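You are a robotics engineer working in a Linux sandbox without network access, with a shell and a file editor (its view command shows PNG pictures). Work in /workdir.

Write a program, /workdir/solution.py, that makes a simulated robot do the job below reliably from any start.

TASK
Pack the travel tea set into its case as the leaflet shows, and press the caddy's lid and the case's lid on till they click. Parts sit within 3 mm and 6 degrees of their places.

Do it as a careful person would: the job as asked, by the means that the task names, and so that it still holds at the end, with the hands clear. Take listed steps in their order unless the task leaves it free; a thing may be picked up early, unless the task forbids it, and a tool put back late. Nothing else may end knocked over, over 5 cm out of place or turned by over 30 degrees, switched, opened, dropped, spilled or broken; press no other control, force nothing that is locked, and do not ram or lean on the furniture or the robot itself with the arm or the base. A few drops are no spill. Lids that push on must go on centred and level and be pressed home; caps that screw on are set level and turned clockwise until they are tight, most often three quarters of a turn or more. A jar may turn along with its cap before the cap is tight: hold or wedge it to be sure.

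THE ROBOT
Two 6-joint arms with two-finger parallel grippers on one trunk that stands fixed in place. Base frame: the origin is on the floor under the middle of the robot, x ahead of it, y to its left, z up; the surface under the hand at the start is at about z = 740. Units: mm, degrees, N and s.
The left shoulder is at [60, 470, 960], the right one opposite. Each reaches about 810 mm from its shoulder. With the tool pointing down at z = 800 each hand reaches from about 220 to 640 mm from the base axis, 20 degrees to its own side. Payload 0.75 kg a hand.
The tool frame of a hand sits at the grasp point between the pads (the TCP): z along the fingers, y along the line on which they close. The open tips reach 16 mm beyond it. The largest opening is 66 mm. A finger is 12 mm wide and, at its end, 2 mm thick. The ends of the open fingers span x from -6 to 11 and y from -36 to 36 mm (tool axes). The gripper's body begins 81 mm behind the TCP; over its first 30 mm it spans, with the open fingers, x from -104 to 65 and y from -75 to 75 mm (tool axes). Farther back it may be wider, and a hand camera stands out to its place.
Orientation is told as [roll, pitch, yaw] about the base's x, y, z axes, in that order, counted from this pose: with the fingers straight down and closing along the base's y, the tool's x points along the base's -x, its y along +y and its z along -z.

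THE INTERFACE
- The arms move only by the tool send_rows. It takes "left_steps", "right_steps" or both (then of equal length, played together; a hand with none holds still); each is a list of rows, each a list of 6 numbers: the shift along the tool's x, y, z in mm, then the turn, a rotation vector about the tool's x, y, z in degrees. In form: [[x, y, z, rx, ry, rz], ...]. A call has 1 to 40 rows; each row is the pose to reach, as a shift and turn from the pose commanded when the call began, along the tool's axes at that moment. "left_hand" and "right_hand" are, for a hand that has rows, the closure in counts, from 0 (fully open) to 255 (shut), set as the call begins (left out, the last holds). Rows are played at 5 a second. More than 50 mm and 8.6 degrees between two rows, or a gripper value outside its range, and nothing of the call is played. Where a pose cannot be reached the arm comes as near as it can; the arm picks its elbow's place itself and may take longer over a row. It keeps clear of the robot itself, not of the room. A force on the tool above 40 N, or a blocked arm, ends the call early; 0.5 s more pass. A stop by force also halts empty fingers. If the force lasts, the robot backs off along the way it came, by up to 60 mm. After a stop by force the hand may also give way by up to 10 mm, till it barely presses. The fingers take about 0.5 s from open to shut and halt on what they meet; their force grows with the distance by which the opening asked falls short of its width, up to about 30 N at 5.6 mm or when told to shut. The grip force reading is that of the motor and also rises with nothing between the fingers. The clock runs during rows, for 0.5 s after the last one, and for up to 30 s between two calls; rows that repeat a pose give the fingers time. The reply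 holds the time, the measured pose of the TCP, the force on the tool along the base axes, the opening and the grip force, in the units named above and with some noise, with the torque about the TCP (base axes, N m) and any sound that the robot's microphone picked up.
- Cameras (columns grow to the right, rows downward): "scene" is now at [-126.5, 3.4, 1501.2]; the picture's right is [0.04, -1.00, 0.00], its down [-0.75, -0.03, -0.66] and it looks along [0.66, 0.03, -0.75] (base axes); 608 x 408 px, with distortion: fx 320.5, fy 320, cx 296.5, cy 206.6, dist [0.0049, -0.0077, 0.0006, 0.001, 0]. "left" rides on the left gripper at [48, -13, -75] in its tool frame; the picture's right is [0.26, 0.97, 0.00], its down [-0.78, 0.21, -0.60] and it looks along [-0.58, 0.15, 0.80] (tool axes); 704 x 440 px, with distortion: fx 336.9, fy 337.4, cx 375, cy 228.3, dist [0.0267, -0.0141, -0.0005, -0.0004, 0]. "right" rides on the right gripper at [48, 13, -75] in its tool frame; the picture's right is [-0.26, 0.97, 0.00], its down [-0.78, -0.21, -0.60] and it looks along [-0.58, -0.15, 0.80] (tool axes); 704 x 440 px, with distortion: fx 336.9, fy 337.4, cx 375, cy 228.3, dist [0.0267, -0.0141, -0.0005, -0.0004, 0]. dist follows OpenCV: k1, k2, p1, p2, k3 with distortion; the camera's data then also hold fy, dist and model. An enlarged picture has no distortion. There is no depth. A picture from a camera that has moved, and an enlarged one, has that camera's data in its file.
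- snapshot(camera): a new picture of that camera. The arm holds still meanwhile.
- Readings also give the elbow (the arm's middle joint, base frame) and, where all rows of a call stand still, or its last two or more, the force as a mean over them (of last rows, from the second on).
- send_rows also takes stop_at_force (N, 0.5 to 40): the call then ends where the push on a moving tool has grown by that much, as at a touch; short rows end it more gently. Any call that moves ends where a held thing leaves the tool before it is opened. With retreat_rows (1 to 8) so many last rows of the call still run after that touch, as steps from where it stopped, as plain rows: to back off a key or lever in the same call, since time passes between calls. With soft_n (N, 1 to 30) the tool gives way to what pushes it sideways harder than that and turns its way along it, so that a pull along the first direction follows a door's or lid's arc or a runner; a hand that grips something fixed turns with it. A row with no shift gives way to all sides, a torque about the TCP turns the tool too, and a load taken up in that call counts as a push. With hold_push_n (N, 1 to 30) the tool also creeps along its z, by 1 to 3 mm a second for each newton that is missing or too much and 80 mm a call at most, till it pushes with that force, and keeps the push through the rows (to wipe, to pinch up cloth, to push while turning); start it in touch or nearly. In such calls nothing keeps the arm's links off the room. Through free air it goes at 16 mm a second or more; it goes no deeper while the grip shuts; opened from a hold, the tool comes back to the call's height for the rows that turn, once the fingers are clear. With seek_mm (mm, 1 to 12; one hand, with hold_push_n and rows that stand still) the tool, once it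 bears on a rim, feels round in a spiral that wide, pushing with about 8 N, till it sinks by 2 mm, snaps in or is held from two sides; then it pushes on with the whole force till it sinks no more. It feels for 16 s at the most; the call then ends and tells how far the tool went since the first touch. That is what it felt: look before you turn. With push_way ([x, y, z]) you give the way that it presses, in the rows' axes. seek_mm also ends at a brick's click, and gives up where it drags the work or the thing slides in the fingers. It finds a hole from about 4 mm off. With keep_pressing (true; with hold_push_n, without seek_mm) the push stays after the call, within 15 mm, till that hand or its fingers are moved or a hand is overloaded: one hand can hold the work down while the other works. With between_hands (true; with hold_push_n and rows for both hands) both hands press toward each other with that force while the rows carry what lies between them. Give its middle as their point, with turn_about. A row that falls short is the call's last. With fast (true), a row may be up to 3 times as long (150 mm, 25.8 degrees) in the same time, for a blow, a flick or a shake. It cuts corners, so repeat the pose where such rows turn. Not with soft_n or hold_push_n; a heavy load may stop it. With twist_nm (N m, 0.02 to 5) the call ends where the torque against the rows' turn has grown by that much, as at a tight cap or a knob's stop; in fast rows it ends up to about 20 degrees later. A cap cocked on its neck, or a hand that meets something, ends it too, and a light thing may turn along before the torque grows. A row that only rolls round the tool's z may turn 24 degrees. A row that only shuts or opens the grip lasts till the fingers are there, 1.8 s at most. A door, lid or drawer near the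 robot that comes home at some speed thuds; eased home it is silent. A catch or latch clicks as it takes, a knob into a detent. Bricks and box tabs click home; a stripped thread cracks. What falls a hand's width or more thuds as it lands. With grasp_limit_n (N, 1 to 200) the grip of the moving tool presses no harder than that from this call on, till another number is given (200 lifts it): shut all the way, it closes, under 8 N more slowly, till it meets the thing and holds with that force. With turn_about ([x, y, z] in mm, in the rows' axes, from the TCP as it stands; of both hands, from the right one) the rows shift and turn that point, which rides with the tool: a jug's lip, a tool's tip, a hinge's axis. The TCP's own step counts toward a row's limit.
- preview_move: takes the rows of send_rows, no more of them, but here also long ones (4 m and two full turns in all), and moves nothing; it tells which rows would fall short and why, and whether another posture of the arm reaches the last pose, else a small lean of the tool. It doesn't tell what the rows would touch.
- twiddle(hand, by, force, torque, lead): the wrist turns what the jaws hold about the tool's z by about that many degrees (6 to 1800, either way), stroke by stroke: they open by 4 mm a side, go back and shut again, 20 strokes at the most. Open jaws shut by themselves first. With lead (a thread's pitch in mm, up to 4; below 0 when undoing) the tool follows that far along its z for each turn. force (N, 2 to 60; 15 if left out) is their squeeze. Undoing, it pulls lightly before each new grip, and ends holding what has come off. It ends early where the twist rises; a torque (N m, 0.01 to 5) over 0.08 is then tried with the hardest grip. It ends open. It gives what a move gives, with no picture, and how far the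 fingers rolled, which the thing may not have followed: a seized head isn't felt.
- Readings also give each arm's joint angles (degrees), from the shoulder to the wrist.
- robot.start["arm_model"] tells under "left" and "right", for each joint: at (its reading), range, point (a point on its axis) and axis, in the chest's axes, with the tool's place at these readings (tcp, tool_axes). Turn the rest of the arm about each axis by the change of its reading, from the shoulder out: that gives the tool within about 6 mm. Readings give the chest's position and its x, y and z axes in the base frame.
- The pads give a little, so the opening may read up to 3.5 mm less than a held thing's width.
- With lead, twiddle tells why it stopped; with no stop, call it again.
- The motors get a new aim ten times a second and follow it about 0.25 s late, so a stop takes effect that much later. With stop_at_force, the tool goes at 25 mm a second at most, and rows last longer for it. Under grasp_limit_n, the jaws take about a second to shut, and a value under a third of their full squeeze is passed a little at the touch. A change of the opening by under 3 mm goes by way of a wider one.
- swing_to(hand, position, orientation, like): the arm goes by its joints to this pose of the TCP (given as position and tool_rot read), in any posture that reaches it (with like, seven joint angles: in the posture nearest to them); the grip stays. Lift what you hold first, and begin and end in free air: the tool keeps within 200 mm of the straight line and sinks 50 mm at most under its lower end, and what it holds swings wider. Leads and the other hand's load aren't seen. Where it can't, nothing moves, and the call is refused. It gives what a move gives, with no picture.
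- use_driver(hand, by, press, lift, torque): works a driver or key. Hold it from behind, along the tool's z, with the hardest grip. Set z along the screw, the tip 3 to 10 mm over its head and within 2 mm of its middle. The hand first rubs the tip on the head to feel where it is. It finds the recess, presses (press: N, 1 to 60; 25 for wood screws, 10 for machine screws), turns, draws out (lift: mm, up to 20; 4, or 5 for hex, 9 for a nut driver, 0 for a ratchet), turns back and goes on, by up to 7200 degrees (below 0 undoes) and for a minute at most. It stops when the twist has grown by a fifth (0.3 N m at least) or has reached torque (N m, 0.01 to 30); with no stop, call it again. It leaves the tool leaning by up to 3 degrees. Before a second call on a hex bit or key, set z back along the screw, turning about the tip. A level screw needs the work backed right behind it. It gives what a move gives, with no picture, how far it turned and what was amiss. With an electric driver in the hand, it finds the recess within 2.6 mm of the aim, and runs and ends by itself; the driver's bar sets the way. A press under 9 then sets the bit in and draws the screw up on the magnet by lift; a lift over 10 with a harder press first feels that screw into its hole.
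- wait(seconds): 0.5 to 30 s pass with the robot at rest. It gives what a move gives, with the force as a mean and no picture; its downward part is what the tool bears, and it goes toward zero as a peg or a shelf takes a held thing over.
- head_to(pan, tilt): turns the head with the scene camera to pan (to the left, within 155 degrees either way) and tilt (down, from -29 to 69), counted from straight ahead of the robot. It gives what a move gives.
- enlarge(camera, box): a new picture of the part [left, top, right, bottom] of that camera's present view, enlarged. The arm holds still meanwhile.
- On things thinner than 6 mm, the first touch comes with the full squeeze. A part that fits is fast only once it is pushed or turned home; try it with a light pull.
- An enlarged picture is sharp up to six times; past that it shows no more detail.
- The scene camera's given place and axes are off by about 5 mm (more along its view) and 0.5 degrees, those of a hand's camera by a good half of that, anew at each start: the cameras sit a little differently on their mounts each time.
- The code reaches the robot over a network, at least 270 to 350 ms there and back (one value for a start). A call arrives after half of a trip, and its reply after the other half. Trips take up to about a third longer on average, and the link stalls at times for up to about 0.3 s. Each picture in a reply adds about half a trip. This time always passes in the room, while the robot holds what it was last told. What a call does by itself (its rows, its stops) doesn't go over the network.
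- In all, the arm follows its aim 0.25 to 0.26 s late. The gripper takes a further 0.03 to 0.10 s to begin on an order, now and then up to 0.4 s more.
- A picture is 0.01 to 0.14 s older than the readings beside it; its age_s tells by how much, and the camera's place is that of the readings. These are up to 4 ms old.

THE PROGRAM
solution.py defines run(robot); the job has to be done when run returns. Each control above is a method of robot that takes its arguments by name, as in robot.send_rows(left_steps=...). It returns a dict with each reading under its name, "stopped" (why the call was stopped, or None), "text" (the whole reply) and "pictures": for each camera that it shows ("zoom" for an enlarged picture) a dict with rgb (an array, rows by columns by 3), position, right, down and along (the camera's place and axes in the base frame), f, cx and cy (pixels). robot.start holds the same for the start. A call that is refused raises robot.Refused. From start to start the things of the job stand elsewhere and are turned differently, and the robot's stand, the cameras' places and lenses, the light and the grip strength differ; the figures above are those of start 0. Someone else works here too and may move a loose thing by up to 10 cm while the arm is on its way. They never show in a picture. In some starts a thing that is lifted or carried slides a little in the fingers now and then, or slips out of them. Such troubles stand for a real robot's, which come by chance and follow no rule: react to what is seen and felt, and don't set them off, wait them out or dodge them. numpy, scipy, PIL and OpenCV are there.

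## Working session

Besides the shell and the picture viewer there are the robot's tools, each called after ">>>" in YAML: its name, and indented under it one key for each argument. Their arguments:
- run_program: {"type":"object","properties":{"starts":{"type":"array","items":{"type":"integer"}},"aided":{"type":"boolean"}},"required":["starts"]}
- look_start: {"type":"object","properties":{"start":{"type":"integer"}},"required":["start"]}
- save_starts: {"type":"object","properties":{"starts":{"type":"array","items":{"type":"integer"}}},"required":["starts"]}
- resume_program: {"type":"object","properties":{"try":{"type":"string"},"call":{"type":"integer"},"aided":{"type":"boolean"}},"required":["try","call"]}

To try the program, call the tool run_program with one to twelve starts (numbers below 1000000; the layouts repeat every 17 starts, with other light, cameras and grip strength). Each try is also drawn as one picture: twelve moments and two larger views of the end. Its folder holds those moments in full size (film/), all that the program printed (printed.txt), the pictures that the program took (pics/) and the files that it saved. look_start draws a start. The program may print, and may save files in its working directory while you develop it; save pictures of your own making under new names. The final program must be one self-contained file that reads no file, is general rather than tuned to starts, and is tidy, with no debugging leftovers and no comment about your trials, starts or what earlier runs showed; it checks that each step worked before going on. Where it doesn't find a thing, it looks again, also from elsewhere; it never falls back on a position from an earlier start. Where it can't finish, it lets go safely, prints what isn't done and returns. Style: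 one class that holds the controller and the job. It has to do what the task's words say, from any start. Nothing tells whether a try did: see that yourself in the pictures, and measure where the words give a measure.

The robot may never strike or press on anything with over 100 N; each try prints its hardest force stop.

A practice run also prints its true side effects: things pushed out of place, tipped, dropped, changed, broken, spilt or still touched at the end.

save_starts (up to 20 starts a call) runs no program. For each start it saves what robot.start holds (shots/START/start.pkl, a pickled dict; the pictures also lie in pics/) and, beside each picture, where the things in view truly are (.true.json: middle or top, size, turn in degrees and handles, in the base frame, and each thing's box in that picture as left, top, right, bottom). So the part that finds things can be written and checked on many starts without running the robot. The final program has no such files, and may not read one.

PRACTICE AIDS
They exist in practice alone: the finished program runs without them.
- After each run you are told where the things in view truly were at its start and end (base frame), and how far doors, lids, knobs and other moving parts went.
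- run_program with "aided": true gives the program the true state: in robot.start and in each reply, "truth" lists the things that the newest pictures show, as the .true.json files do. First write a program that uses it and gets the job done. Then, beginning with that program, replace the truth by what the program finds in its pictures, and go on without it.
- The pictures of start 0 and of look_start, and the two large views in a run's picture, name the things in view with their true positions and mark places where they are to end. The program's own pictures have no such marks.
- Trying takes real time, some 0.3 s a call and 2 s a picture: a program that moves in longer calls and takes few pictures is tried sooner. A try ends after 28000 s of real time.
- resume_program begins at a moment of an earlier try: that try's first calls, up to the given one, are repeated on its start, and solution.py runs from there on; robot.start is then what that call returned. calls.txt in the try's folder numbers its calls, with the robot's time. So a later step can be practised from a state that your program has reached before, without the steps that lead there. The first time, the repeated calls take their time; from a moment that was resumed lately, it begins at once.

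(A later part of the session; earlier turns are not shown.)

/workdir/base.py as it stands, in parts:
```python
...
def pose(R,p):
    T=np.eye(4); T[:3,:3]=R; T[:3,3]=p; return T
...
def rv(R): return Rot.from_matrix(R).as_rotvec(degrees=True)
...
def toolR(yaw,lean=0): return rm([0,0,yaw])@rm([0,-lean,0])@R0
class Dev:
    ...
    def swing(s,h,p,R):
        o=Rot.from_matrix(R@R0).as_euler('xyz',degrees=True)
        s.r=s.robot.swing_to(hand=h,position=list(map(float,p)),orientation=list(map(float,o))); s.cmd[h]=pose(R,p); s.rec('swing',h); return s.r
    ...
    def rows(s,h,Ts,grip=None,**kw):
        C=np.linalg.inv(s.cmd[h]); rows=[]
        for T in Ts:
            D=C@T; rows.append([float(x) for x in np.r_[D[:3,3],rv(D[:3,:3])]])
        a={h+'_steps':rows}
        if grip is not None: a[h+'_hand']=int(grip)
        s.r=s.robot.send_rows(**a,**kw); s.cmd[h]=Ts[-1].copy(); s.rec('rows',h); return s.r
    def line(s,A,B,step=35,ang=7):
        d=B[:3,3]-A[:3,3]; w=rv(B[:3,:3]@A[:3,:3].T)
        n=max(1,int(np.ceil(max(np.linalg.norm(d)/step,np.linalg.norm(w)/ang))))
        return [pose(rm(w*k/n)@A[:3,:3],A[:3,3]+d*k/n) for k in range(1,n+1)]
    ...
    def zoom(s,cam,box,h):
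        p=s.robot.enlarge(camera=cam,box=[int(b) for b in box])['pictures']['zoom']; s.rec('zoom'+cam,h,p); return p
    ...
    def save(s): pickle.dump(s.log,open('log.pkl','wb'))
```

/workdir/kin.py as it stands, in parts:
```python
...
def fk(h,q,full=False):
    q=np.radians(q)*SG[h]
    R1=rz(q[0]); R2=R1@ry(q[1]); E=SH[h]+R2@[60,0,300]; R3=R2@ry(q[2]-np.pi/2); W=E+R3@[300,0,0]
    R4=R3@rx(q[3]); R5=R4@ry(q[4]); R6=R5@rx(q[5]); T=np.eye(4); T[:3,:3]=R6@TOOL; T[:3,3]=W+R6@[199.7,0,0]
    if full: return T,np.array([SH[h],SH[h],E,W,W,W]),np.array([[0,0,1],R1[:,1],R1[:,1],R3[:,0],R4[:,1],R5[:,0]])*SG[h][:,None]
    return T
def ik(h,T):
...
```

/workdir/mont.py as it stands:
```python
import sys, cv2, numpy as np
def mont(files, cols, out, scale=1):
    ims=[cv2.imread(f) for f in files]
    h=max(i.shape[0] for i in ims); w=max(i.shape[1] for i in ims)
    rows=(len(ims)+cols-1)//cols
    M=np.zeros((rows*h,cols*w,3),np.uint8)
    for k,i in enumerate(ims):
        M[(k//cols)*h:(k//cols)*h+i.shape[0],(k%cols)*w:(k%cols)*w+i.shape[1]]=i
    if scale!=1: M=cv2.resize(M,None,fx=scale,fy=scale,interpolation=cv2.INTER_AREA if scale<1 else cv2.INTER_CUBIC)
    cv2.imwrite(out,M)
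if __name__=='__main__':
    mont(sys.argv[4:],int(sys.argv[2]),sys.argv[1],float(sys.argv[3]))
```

View /workdir/v/a.png

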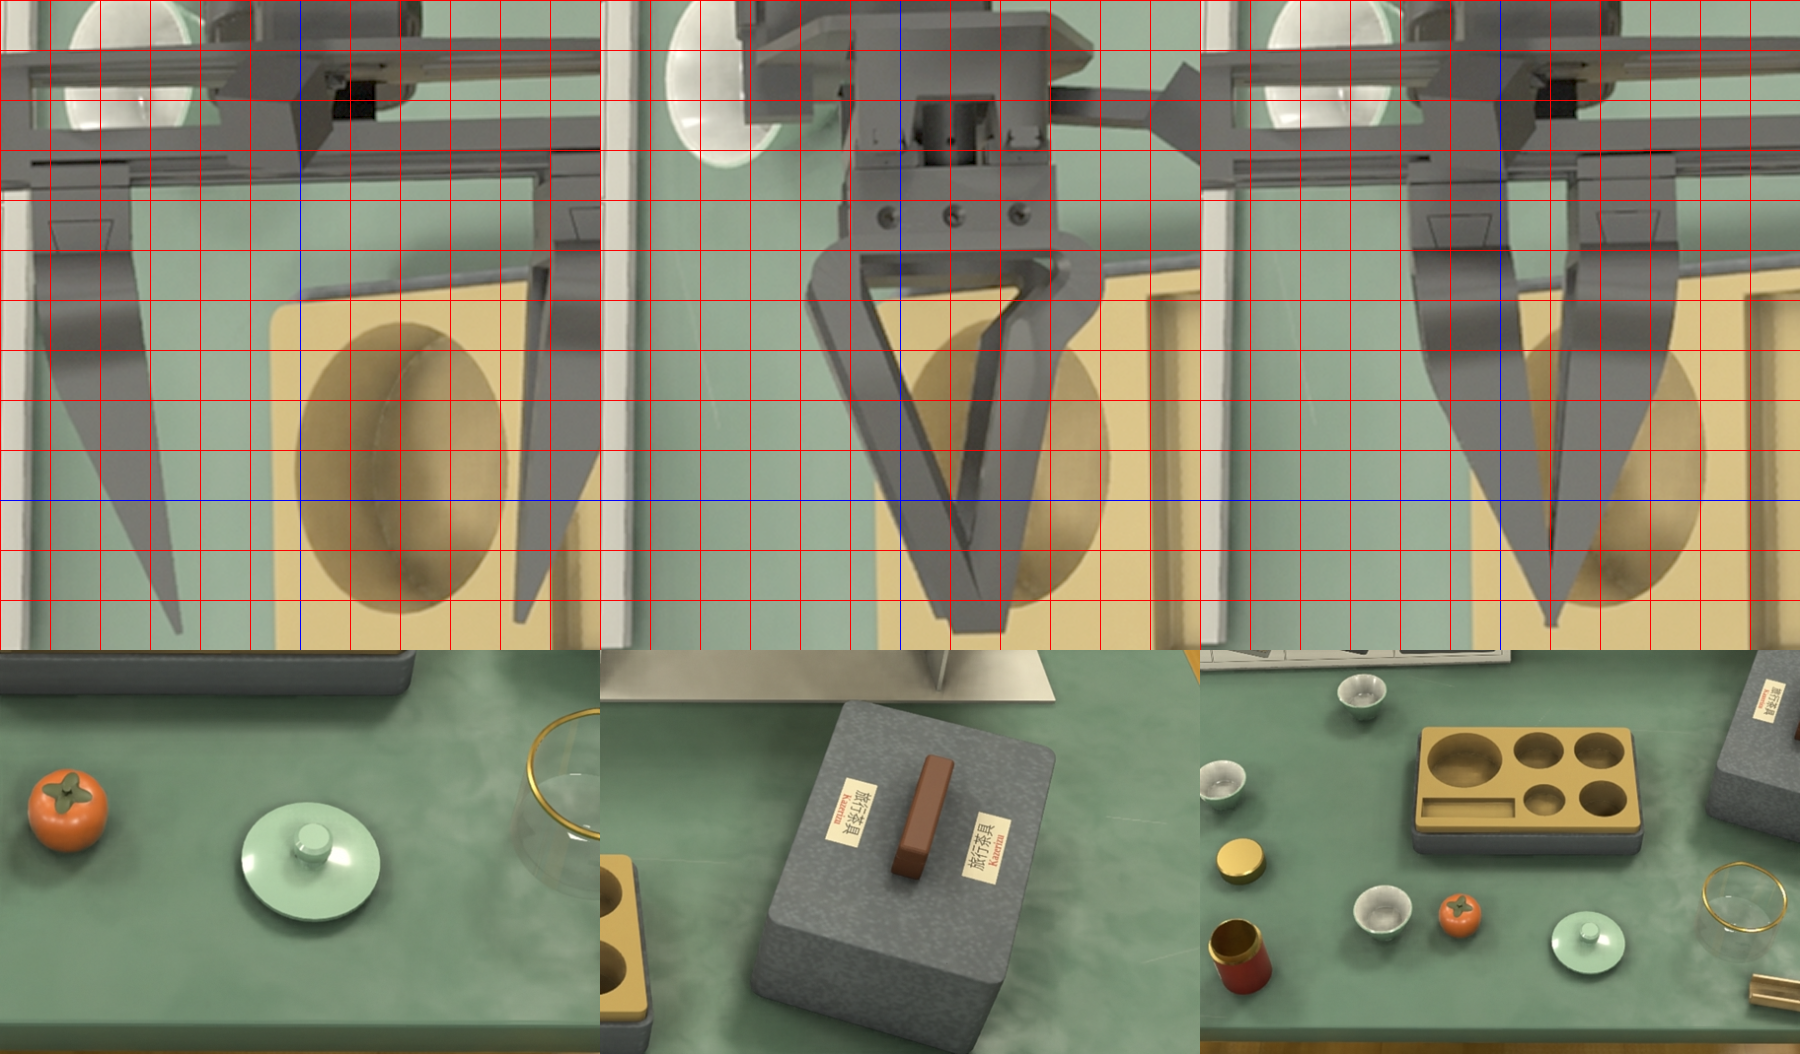

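View /workdir/v/b.png

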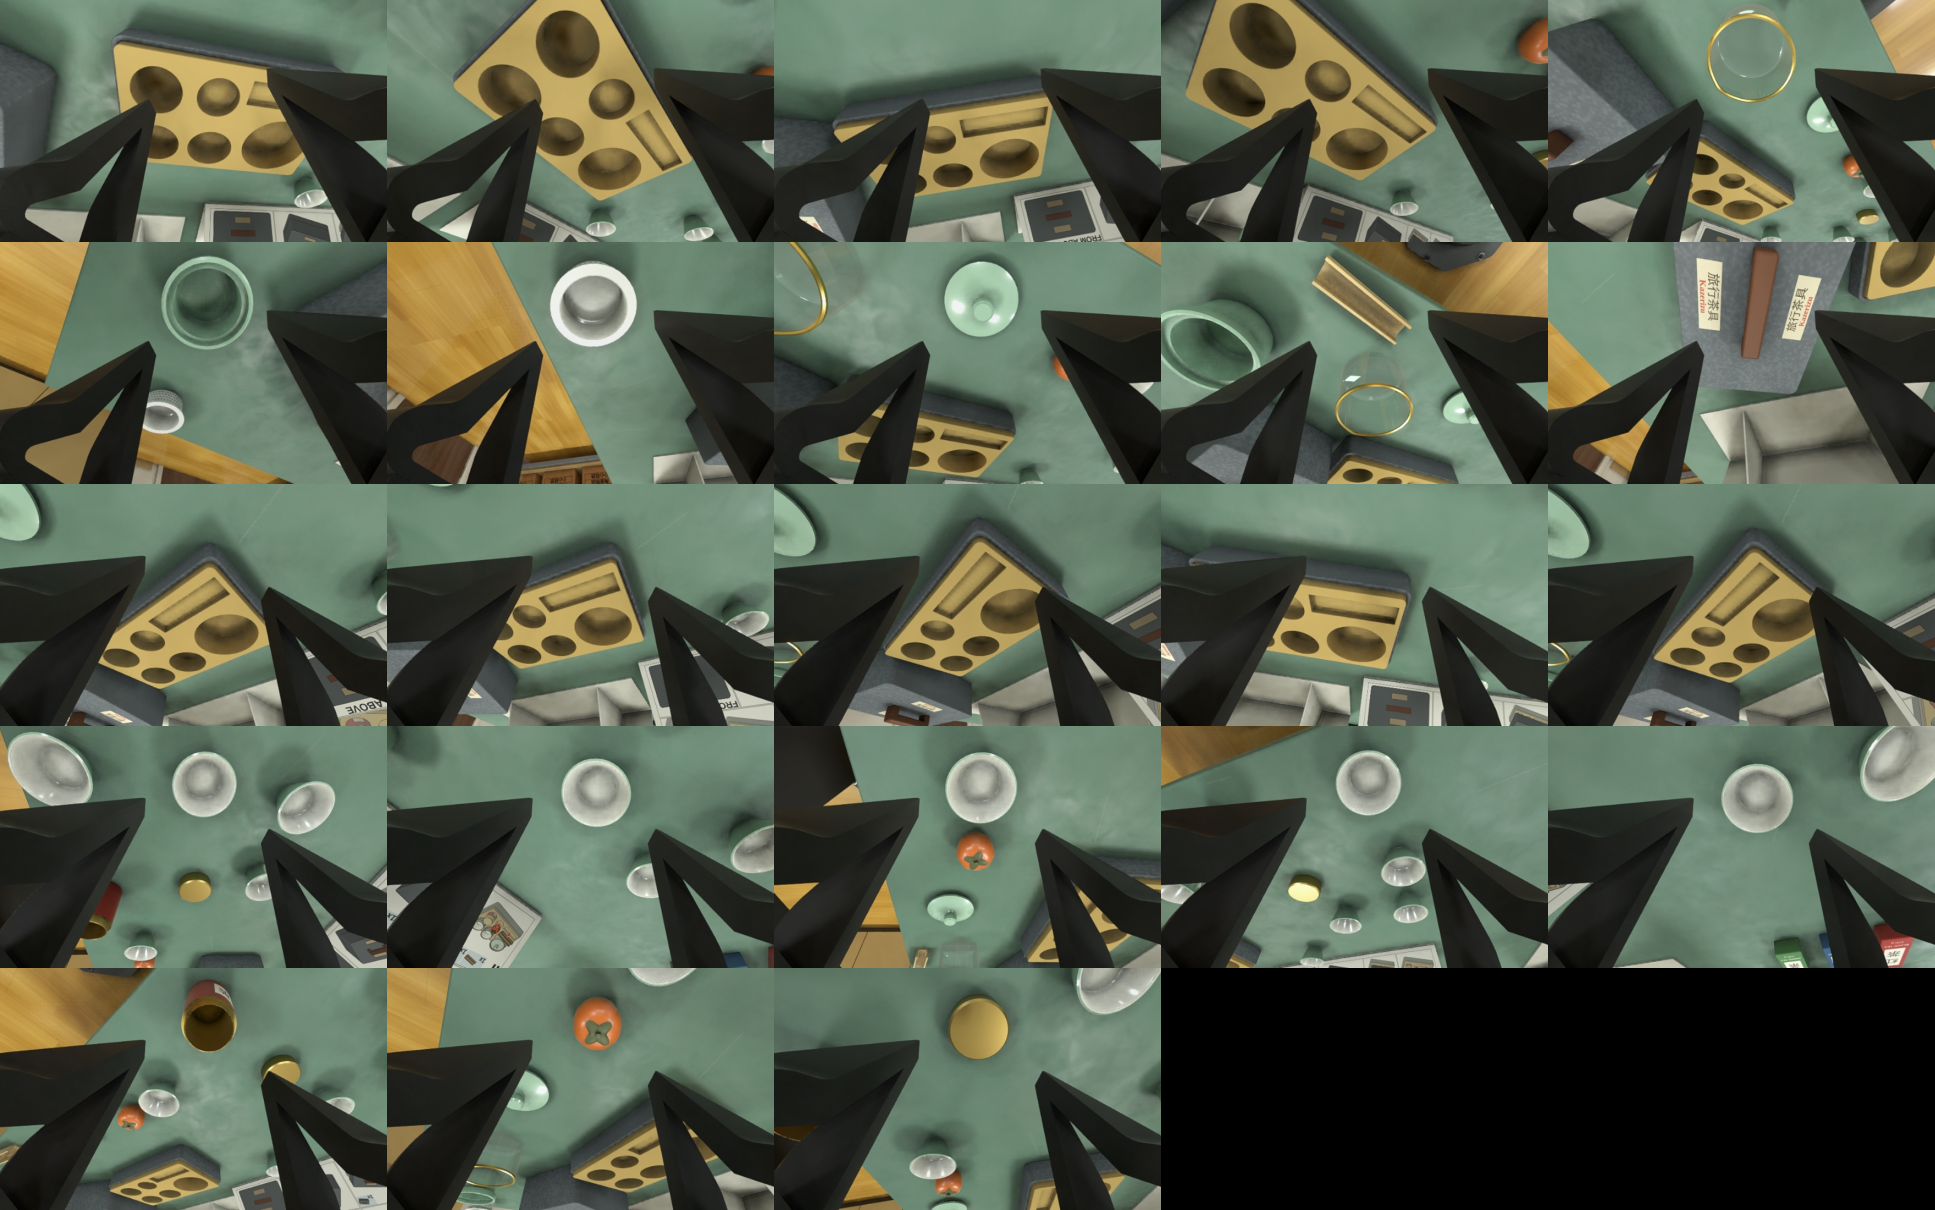

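```bash
cd /workdir
cat > exp.py <<'E'
def run(robot):
    d=Dev(robot); rng=np.random.default_rng(1)
    park={'left':[340,450,1070],'right':[340,-450,1070]}
    for h in park: d.swing(h,park[h],toolR(0))
    truth=robot.snapshot(camera='scene')['truth']
    truth=truth['things'] if isinstance(truth,dict) else truth
    def goto(h,T):
        up=d.cmd[h].copy(); up[2,3]=max(up[2,3],900); U=T.copy(); U[2,3]=max(U[2,3],900)
        qa,qb=ik(h,up),ik(h,U)
        n=int(max(np.abs(qb-qa).max()/5,np.linalg.norm(U[:3,3]-up[:3,3])/30,np.linalg.norm(rv(U[:3,:3]@up[:3,:3].T))/6))+1
        Ts=d.line(d.cmd[h],up)+[fk(h,qa+(qb-qa)*k/n) for k in range(1,n+1)]+d.line(U,T)+[T]
        for k in range(0,len(Ts),38): d.rows(h,Ts[k:k+38])
    done=set()
    for h,sg in (('right',-1),('left',1)):
        for t in truth:
            c=np.array(t['centre'])
            if c[1]*sg<0 or t['name'] in done: continue
            done.add(t['name'])
            big=t['size'][0]>200
            best=None
            for k in range(3000):
                a=rng.uniform(-180,180); D=rng.uniform(150,260)+100*big; u=np.array([np.cos(np.radians(a)),np.sin(np.radians(a)),0])
                p=np.r_[c[:2],840]-D*u; R=toolR(a,55); q=ik(h,pose(R,p))
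                if q is None or q[2]<30 or q[2]>150 or abs(q[3])>120 or q[4]>115 or q[4]<15 or q[1]>65 or p[0]<290 or p[0]>520 or (p-200*R[:,2])[0]<200: continue
                if any(np.linalg.norm(np.array(o['centre'][:2])-p[:2]+s*u[:2])<190 for o in truth if o['name']=='travel case lid' for s in(0,100)): continue
                cl=min(np.linalg.norm(np.array(o['centre'][:2])-c[:2]+s*u[:2])-o['size'][0]/2 for o in truth if o is not t for s in (40,80,120,160))
                sc=min(cl,50)+D*.1
                if best is None or sc>best[0]: best=(sc,pose(R,p))
            if best is None: print('none',t['name']); continue
            goto(h,best[1])
            r=robot.snapshot(camera=h); tr=r['truth']; tr=tr['things'] if isinstance(tr,dict) else tr
            o=[o for o in tr if o['name']==t['name']]
            if not o: continue
            o=min(o,key=lambda o:np.linalg.norm(np.array(o['centre'])-c)); b=o['box']; m=max(b[2]-b[0],(b[3]-b[1])*1.6,90)*.62; u,v=(b[0]+b[2])/2,(b[1]+b[3])/2
            d.zoom(h,[max(0,u-m),max(0,v-m/1.6),min(704,u+m),min(440,v+m/1.6)],h); d.log[-1]['thing']=o
        d.swing(h,park[h],toolR(0))
    d.save()
E
cat kin.py base.py exp.py > solution.py
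```

```text
(no output)
```

>>> run_program:
  starts: [0,3]
  aided: true

```text
start 0: the program crashed; ended at 12 s after 5 calls; force stops 0; side effects: none; picture: runs/005_start0/film.png
truly, at the start (base frame, mm): fitted travel case middle [525.0, -20.0, 759.0], turned -90.0 degrees; glass pitcher middle [369.0, -205.0, 767.0], turned -94.0 degrees; travel teapot middle [378.0, -345.0, 763.0], turned -100.0 degrees; china strainer middle [418.0, -506.0, 755.0], turned -179.0 degrees; travel teapot lid middle [352.0, -73.0, 754.0], turned -162.0 degrees; travel cup middle [652.0, 153.0, 755.0], turned 75.0 degrees; travel cup middle [426.0, 393.0, 755.0], turned -159.0 degrees; travel cup middle [525.0, 281.0, 755.0], turned -41.0 degrees; travel cup middle [372.0, 109.0, 755.0], turned -96.0 degrees; travel cup middle [316.0, 384.0, 755.0], turned -176.0 degrees; travel cup middle [522.0, 387.0, 755.0], turned 65.0 degrees; pocket caddy middle [323.0, 227.0, 769.0], turned -166.0 degrees; clay persimmon middle [375.0, 42.0, 755.0], turned 166.0 degrees; bamboo leaf scoop middle [296.0, -252.0, 748.0], turned -100.0 degrees; pocket caddy lid middle [441.0, 250.0, 748.0], turned -180.0 degrees; travel case lid middle [582.0, -300.0, 786.0], turned 158.0 degrees
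truly, at the end (base frame, mm): fitted travel case middle [525.0, -20.0, 759.0], turned -90.0 degrees; glass pitcher middle [369.0, -205.0, 767.0], turned -94.0 degrees; travel teapot middle [378.0, -345.0, 763.0], turned -100.0 degrees; china strainer middle [418.0, -506.0, 755.0], turned -179.0 degrees; travel teapot lid middle [352.0, -73.0, 754.0], turned -162.0 degrees; travel cup middle [652.0, 153.0, 755.0], turned 75.0 degrees; travel cup middle [426.0, 393.0, 755.0], turned -159.0 degrees; travel cup middle [525.0, 281.0, 755.0], turned -41.0 degrees; travel cup middle [372.0, 109.0, 755.0], turned -96.0 degrees; travel cup middle [316.0, 384.0, 755.0], turned -176.0 degrees; travel cup middle [522.0, 387.0, 755.0], turned 65.0 degrees; pocket caddy middle [323.0, 227.0, 769.0], turned -166.0 degrees; clay persimmon middle [375.0, 42.0, 755.0], turned 166.0 degrees; bamboo leaf scoop middle [296.0, -252.0, 748.0], turned -100.0 degrees; pocket caddy lid middle [441.0, 250.0, 748.0], turned -180.0 degrees; travel case lid middle [582.0, -300.0, 786.0], turned 158.0 degrees
Traceback (most recent call last):
  File "solution.py", line 100, in run
    o=min(o,key=lambda o:np.linalg.norm(np.array(o['centre'])-c)); b=o['box']; m=max(b[2]-b[0],(b[3]-b[1])*1.6,90)*.62; u,v=(b[0]+b[2])/2,(b[1]+b[3])/2
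                                                                     ~^^^^^^^
KeyError: 'box'

start 3: the program crashed; ended at 12 s after 5 calls; force stops 0; side effects: none; picture: runs/005_start3/film.png
truly, at the start (base frame, mm): fitted travel case middle [531.0, -22.0, 759.0], turned -91.0 degrees; glass pitcher middle [494.0, -202.0, 767.0], turned 108.0 degrees; travel teapot middle [397.0, -309.0, 763.0], turned -10.0 degrees; china strainer middle [529.0, -476.0, 755.0], turned -154.0 degrees; travel teapot lid middle [369.0, -106.0, 754.0], turned 60.0 degrees; travel cup middle [490.0, 289.0, 755.0], turned -83.0 degrees; travel cup middle [587.0, 396.0, 755.0], turned -10.0 degrees; travel cup middle [495.0, 186.0, 755.0], turned -158.0 degrees; travel cup middle [362.0, 194.0, 755.0], turned -158.0 degrees; travel cup middle [498.0, 473.0, 755.0], turned -157.0 degrees; travel cup middle [493.0, 392.0, 755.0], turned 95.0 degrees; pocket caddy middle [615.0, 287.0, 769.0], turned 88.0 degrees; clay persimmon middle [598.0, 193.0, 755.0], turned -99.0 degrees; bamboo leaf scoop middle [386.0, 313.0, 748.0], turned -50.0 degrees; pocket caddy lid middle [393.0, 85.0, 748.0], turned 103.0 degrees; travel case lid middle [649.0, -278.0, 786.0], turned -95.0 degrees
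truly, at the end (base frame, mm): fitted travel case middle [531.0, -22.0, 759.0], turned -91.0 degrees; glass pitcher middle [494.0, -202.0, 767.0], turned 108.0 degrees; travel teapot middle [397.0, -309.0, 763.0], turned -10.0 degrees; travel teapot lid middle [369.0, -106.0, 754.0], turned 60.0 degrees; travel cup middle [490.0, 289.0, 755.0], turned -83.0 degrees; travel cup middle [587.0, 396.0, 755.0], turned -10.0 degrees; travel cup middle [495.0, 186.0, 755.0], turned -158.0 degrees; travel cup middle [362.0, 194.0, 755.0], turned -158.0 degrees; travel cup middle [498.0, 473.0, 755.0], turned -157.0 degrees; travel cup middle [493.0, 392.0, 755.0], turned 95.0 degrees; pocket caddy middle [615.0, 287.0, 769.0], turned 88.0 degrees; clay persimmon middle [598.0, 193.0, 755.0], turned -99.0 degrees; bamboo leaf scoop middle [386.0, 313.0, 748.0], turned -50.0 degrees; pocket caddy lid middle [393.0, 85.0, 748.0], turned 103.0 degrees; travel case lid middle [649.0, -278.0, 786.0], turned -95.0 degrees; red tea bar middle [405.0, 695.0, 752.0], turned -3.0 degrees
Traceback (most recent call last):
  File "solution.py", line 100, in run
    o=min(o,key=lambda o:np.linalg.norm(np.array(o['centre'])-c)); b=o['box']; m=max(b[2]-b[0],(b[3]-b[1])*1.6,90)*.62; u,v=(b[0]+b[2])/2,(b[1]+b[3])/2
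                                                                     ~^^^^^^^
KeyError: 'box'
```

```bash
cd /workdir; ls runs/005*/pics/*zoom.png | wc -l;  python3 mont.py v/a.png 3 .9 runs/005_start0/pics/*zoom.png; python3 mont.py v/b.png 3 .9 runs/005_start3/pics/*zoom.png
```

```text
0ls: cannot access 'runs/005*/pics/*zoom.png': No such file or directory
[ WARN:0@0.011] global loadsave.cpp:275 findDecoder imread_('runs/005_start0/pics/*zoom.png'): can't open/read file: check file path/integrity
Traceback (most recent call last):
  File "/workdir/mont.py", line 12, in <module>
    mont(sys.argv[4:],int(sys.argv[2]),sys.argv[1],float(sys.argv[3]))
    ~~~~^^^^^^^^^^^^^^^^^^^^^^^^^^^^^^^^^^^^^^^^^^^^^^^^^^^^^^^^^^^^^^
  File "/workdir/mont.py", line 4, in mont
    h=max(i.shape[0] for i in ims); w=max(i.shape[1] for i in ims)
  File "/workdir/mont.py", line 4, in <genexpr>
    h=max(i.shape[0] for i in ims); w=max(i.shape[1] for i in ims)
          ^^^^^^^
AttributeError: 'NoneType' object has no attribute 'shape'
[ WARN:0@0.009] global loadsave.cpp:275 findDecoder imread_('runs/005_start3/pics/*zoom.png'): can't open/read file: check file path/integrity
Traceback (most recent call last):
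  File "/workdir/mont.py", line 12, in <module>
    mont(sys.argv[4:],int(sys.argv[2]),sys.argv[1],float(sys.argv[3]))
    ~~~~^^^^^^^^^^^^^^^^^^^^^^^^^^^^^^^^^^^^^^^^^^^^^^^^^^^^^^^^^^^^^^
  File "/workdir/mont.py", line 4, in mont
    h=max(i.shape[0] for i in ims); w=max(i.shape[1] for i in ims)
  File "/workdir/mont.py", line 4, in <genexpr>
    h=max(i.shape[0] for i in ims); w=max(i.shape[1] for i in ims)
          ^^^^^^^
AttributeError: 'NoneType' object has no attribute 'shape'
```

View /workdir/v/a.png

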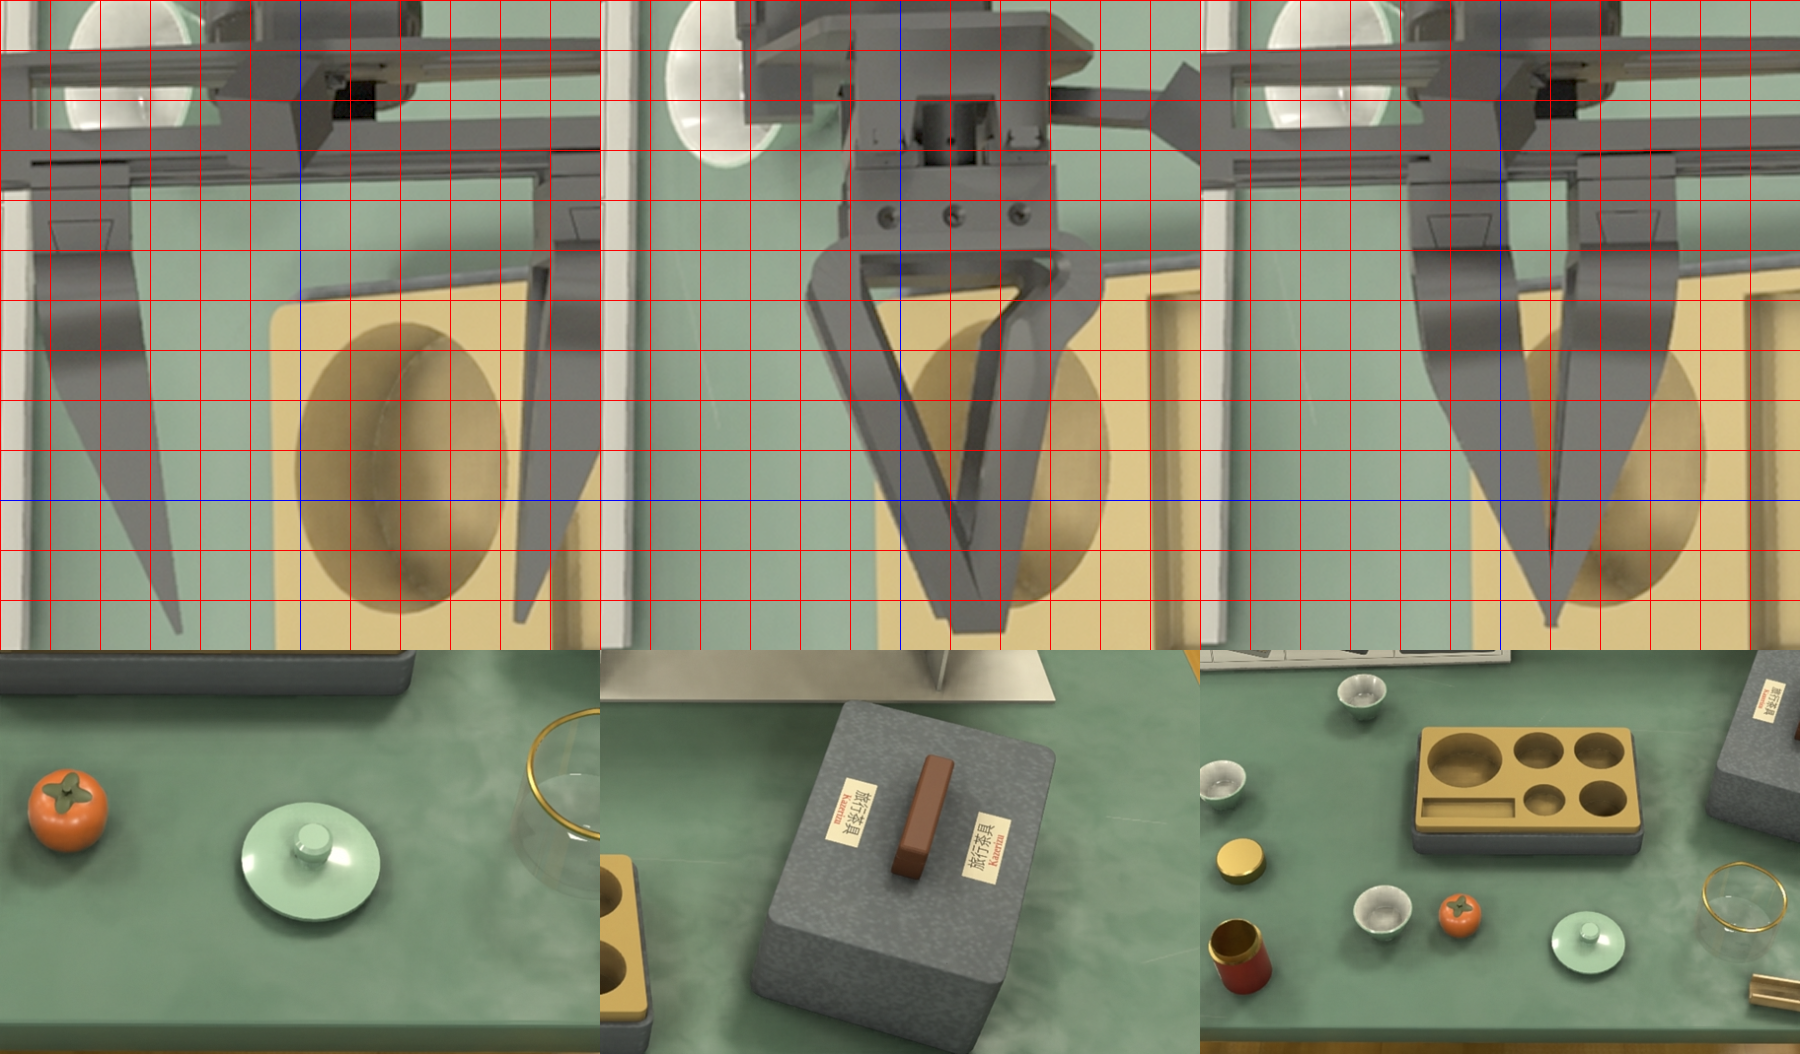

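```bash
cd /workdir; python3 - <<'E'
s=open('exp.py').read()
a=s.index("            r=robot.snapshot(camera=h)"); b=s.index("            d.zoom(h,[max")
s=s[:a]+"""            p=robot.snapshot(camera=h)['pictures'][h]; o=t
            Y=np.array([p['right'],p['down'],p['along']])@(c-p['position']); u,v=p['f']*Y[0]/Y[2]+p['cx'],p['f']*Y[1]/Y[2]+p['cy']; m=max(t['size'][0]*.7/Y[2]*337+25,65)
"""+s[b:]
open('exp.py','w').write(s)
E
cat kin.py base.py exp.py > solution.py
```

```text
(no output)
```

>>> run_program:
  starts: [0]
  aided: true

```text
start 0: the program ran to its end; ended at 81 s after 39 calls; force stops 0; side effects: none; picture: runs/006_start0/film.png
truly, at the start (base frame, mm): fitted travel case middle [525.0, -20.0, 759.0], turned -90.0 degrees; glass pitcher middle [369.0, -205.0, 767.0], turned -94.0 degrees; travel teapot middle [378.0, -345.0, 763.0], turned -100.0 degrees; china strainer middle [418.0, -506.0, 755.0], turned -179.0 degrees; travel teapot lid middle [352.0, -73.0, 754.0], turned -162.0 degrees; travel cup middle [652.0, 153.0, 755.0], turned 75.0 degrees; travel cup middle [426.0, 393.0, 755.0], turned -159.0 degrees; travel cup middle [525.0, 281.0, 755.0], turned -41.0 degrees; travel cup middle [372.0, 109.0, 755.0], turned -96.0 degrees; travel cup middle [316.0, 384.0, 755.0], turned -176.0 degrees; travel cup middle [522.0, 387.0, 755.0], turned 65.0 degrees; pocket caddy middle [323.0, 227.0, 769.0], turned -166.0 degrees; clay persimmon middle [375.0, 42.0, 755.0], turned 166.0 degrees; bamboo leaf scoop middle [296.0, -252.0, 748.0], turned -100.0 degrees; pocket caddy lid middle [441.0, 250.0, 748.0], turned -180.0 degrees; travel case lid middle [582.0, -300.0, 786.0], turned 158.0 degrees
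truly, at the end (base frame, mm): fitted travel case middle [525.0, -20.0, 759.0], turned -90.0 degrees; glass pitcher middle [369.0, -205.0, 767.0], turned -94.0 degrees; travel teapot middle [378.0, -345.0, 763.0], turned -100.0 degrees; china strainer middle [418.0, -506.0, 755.0], turned -179.0 degrees; travel teapot lid middle [352.0, -73.0, 754.0], turned -162.0 degrees; travel cup middle [652.0, 153.0, 755.0], turned 75.0 degrees; travel cup middle [426.0, 393.0, 755.0], turned -159.0 degrees; travel cup middle [525.0, 281.0, 755.0], turned -41.0 degrees; travel cup middle [372.0, 109.0, 755.0], turned -96.0 degrees; travel cup middle [316.0, 384.0, 755.0], turned -176.0 degrees; travel cup middle [522.0, 387.0, 755.0], turned 65.0 degrees; pocket caddy middle [323.0, 227.0, 769.0], turned -166.0 degrees; clay persimmon middle [375.0, 42.0, 755.0], turned 166.0 degrees; bamboo leaf scoop middle [296.0, -252.0, 748.0], turned -100.0 degrees; pocket caddy lid middle [441.0, 250.0, 748.0], turned -180.0 degrees; travel case lid middle [582.0, -300.0, 786.0], turned 158.0 degrees
```

```bash
cd /workdir; rm v/a.png; ls runs/006*/pics/*zoom.png | wc -l;  python3 mont.py v/a.png 3 .9 runs/006_start0/pics/*zoom.png
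```

```text
11
```

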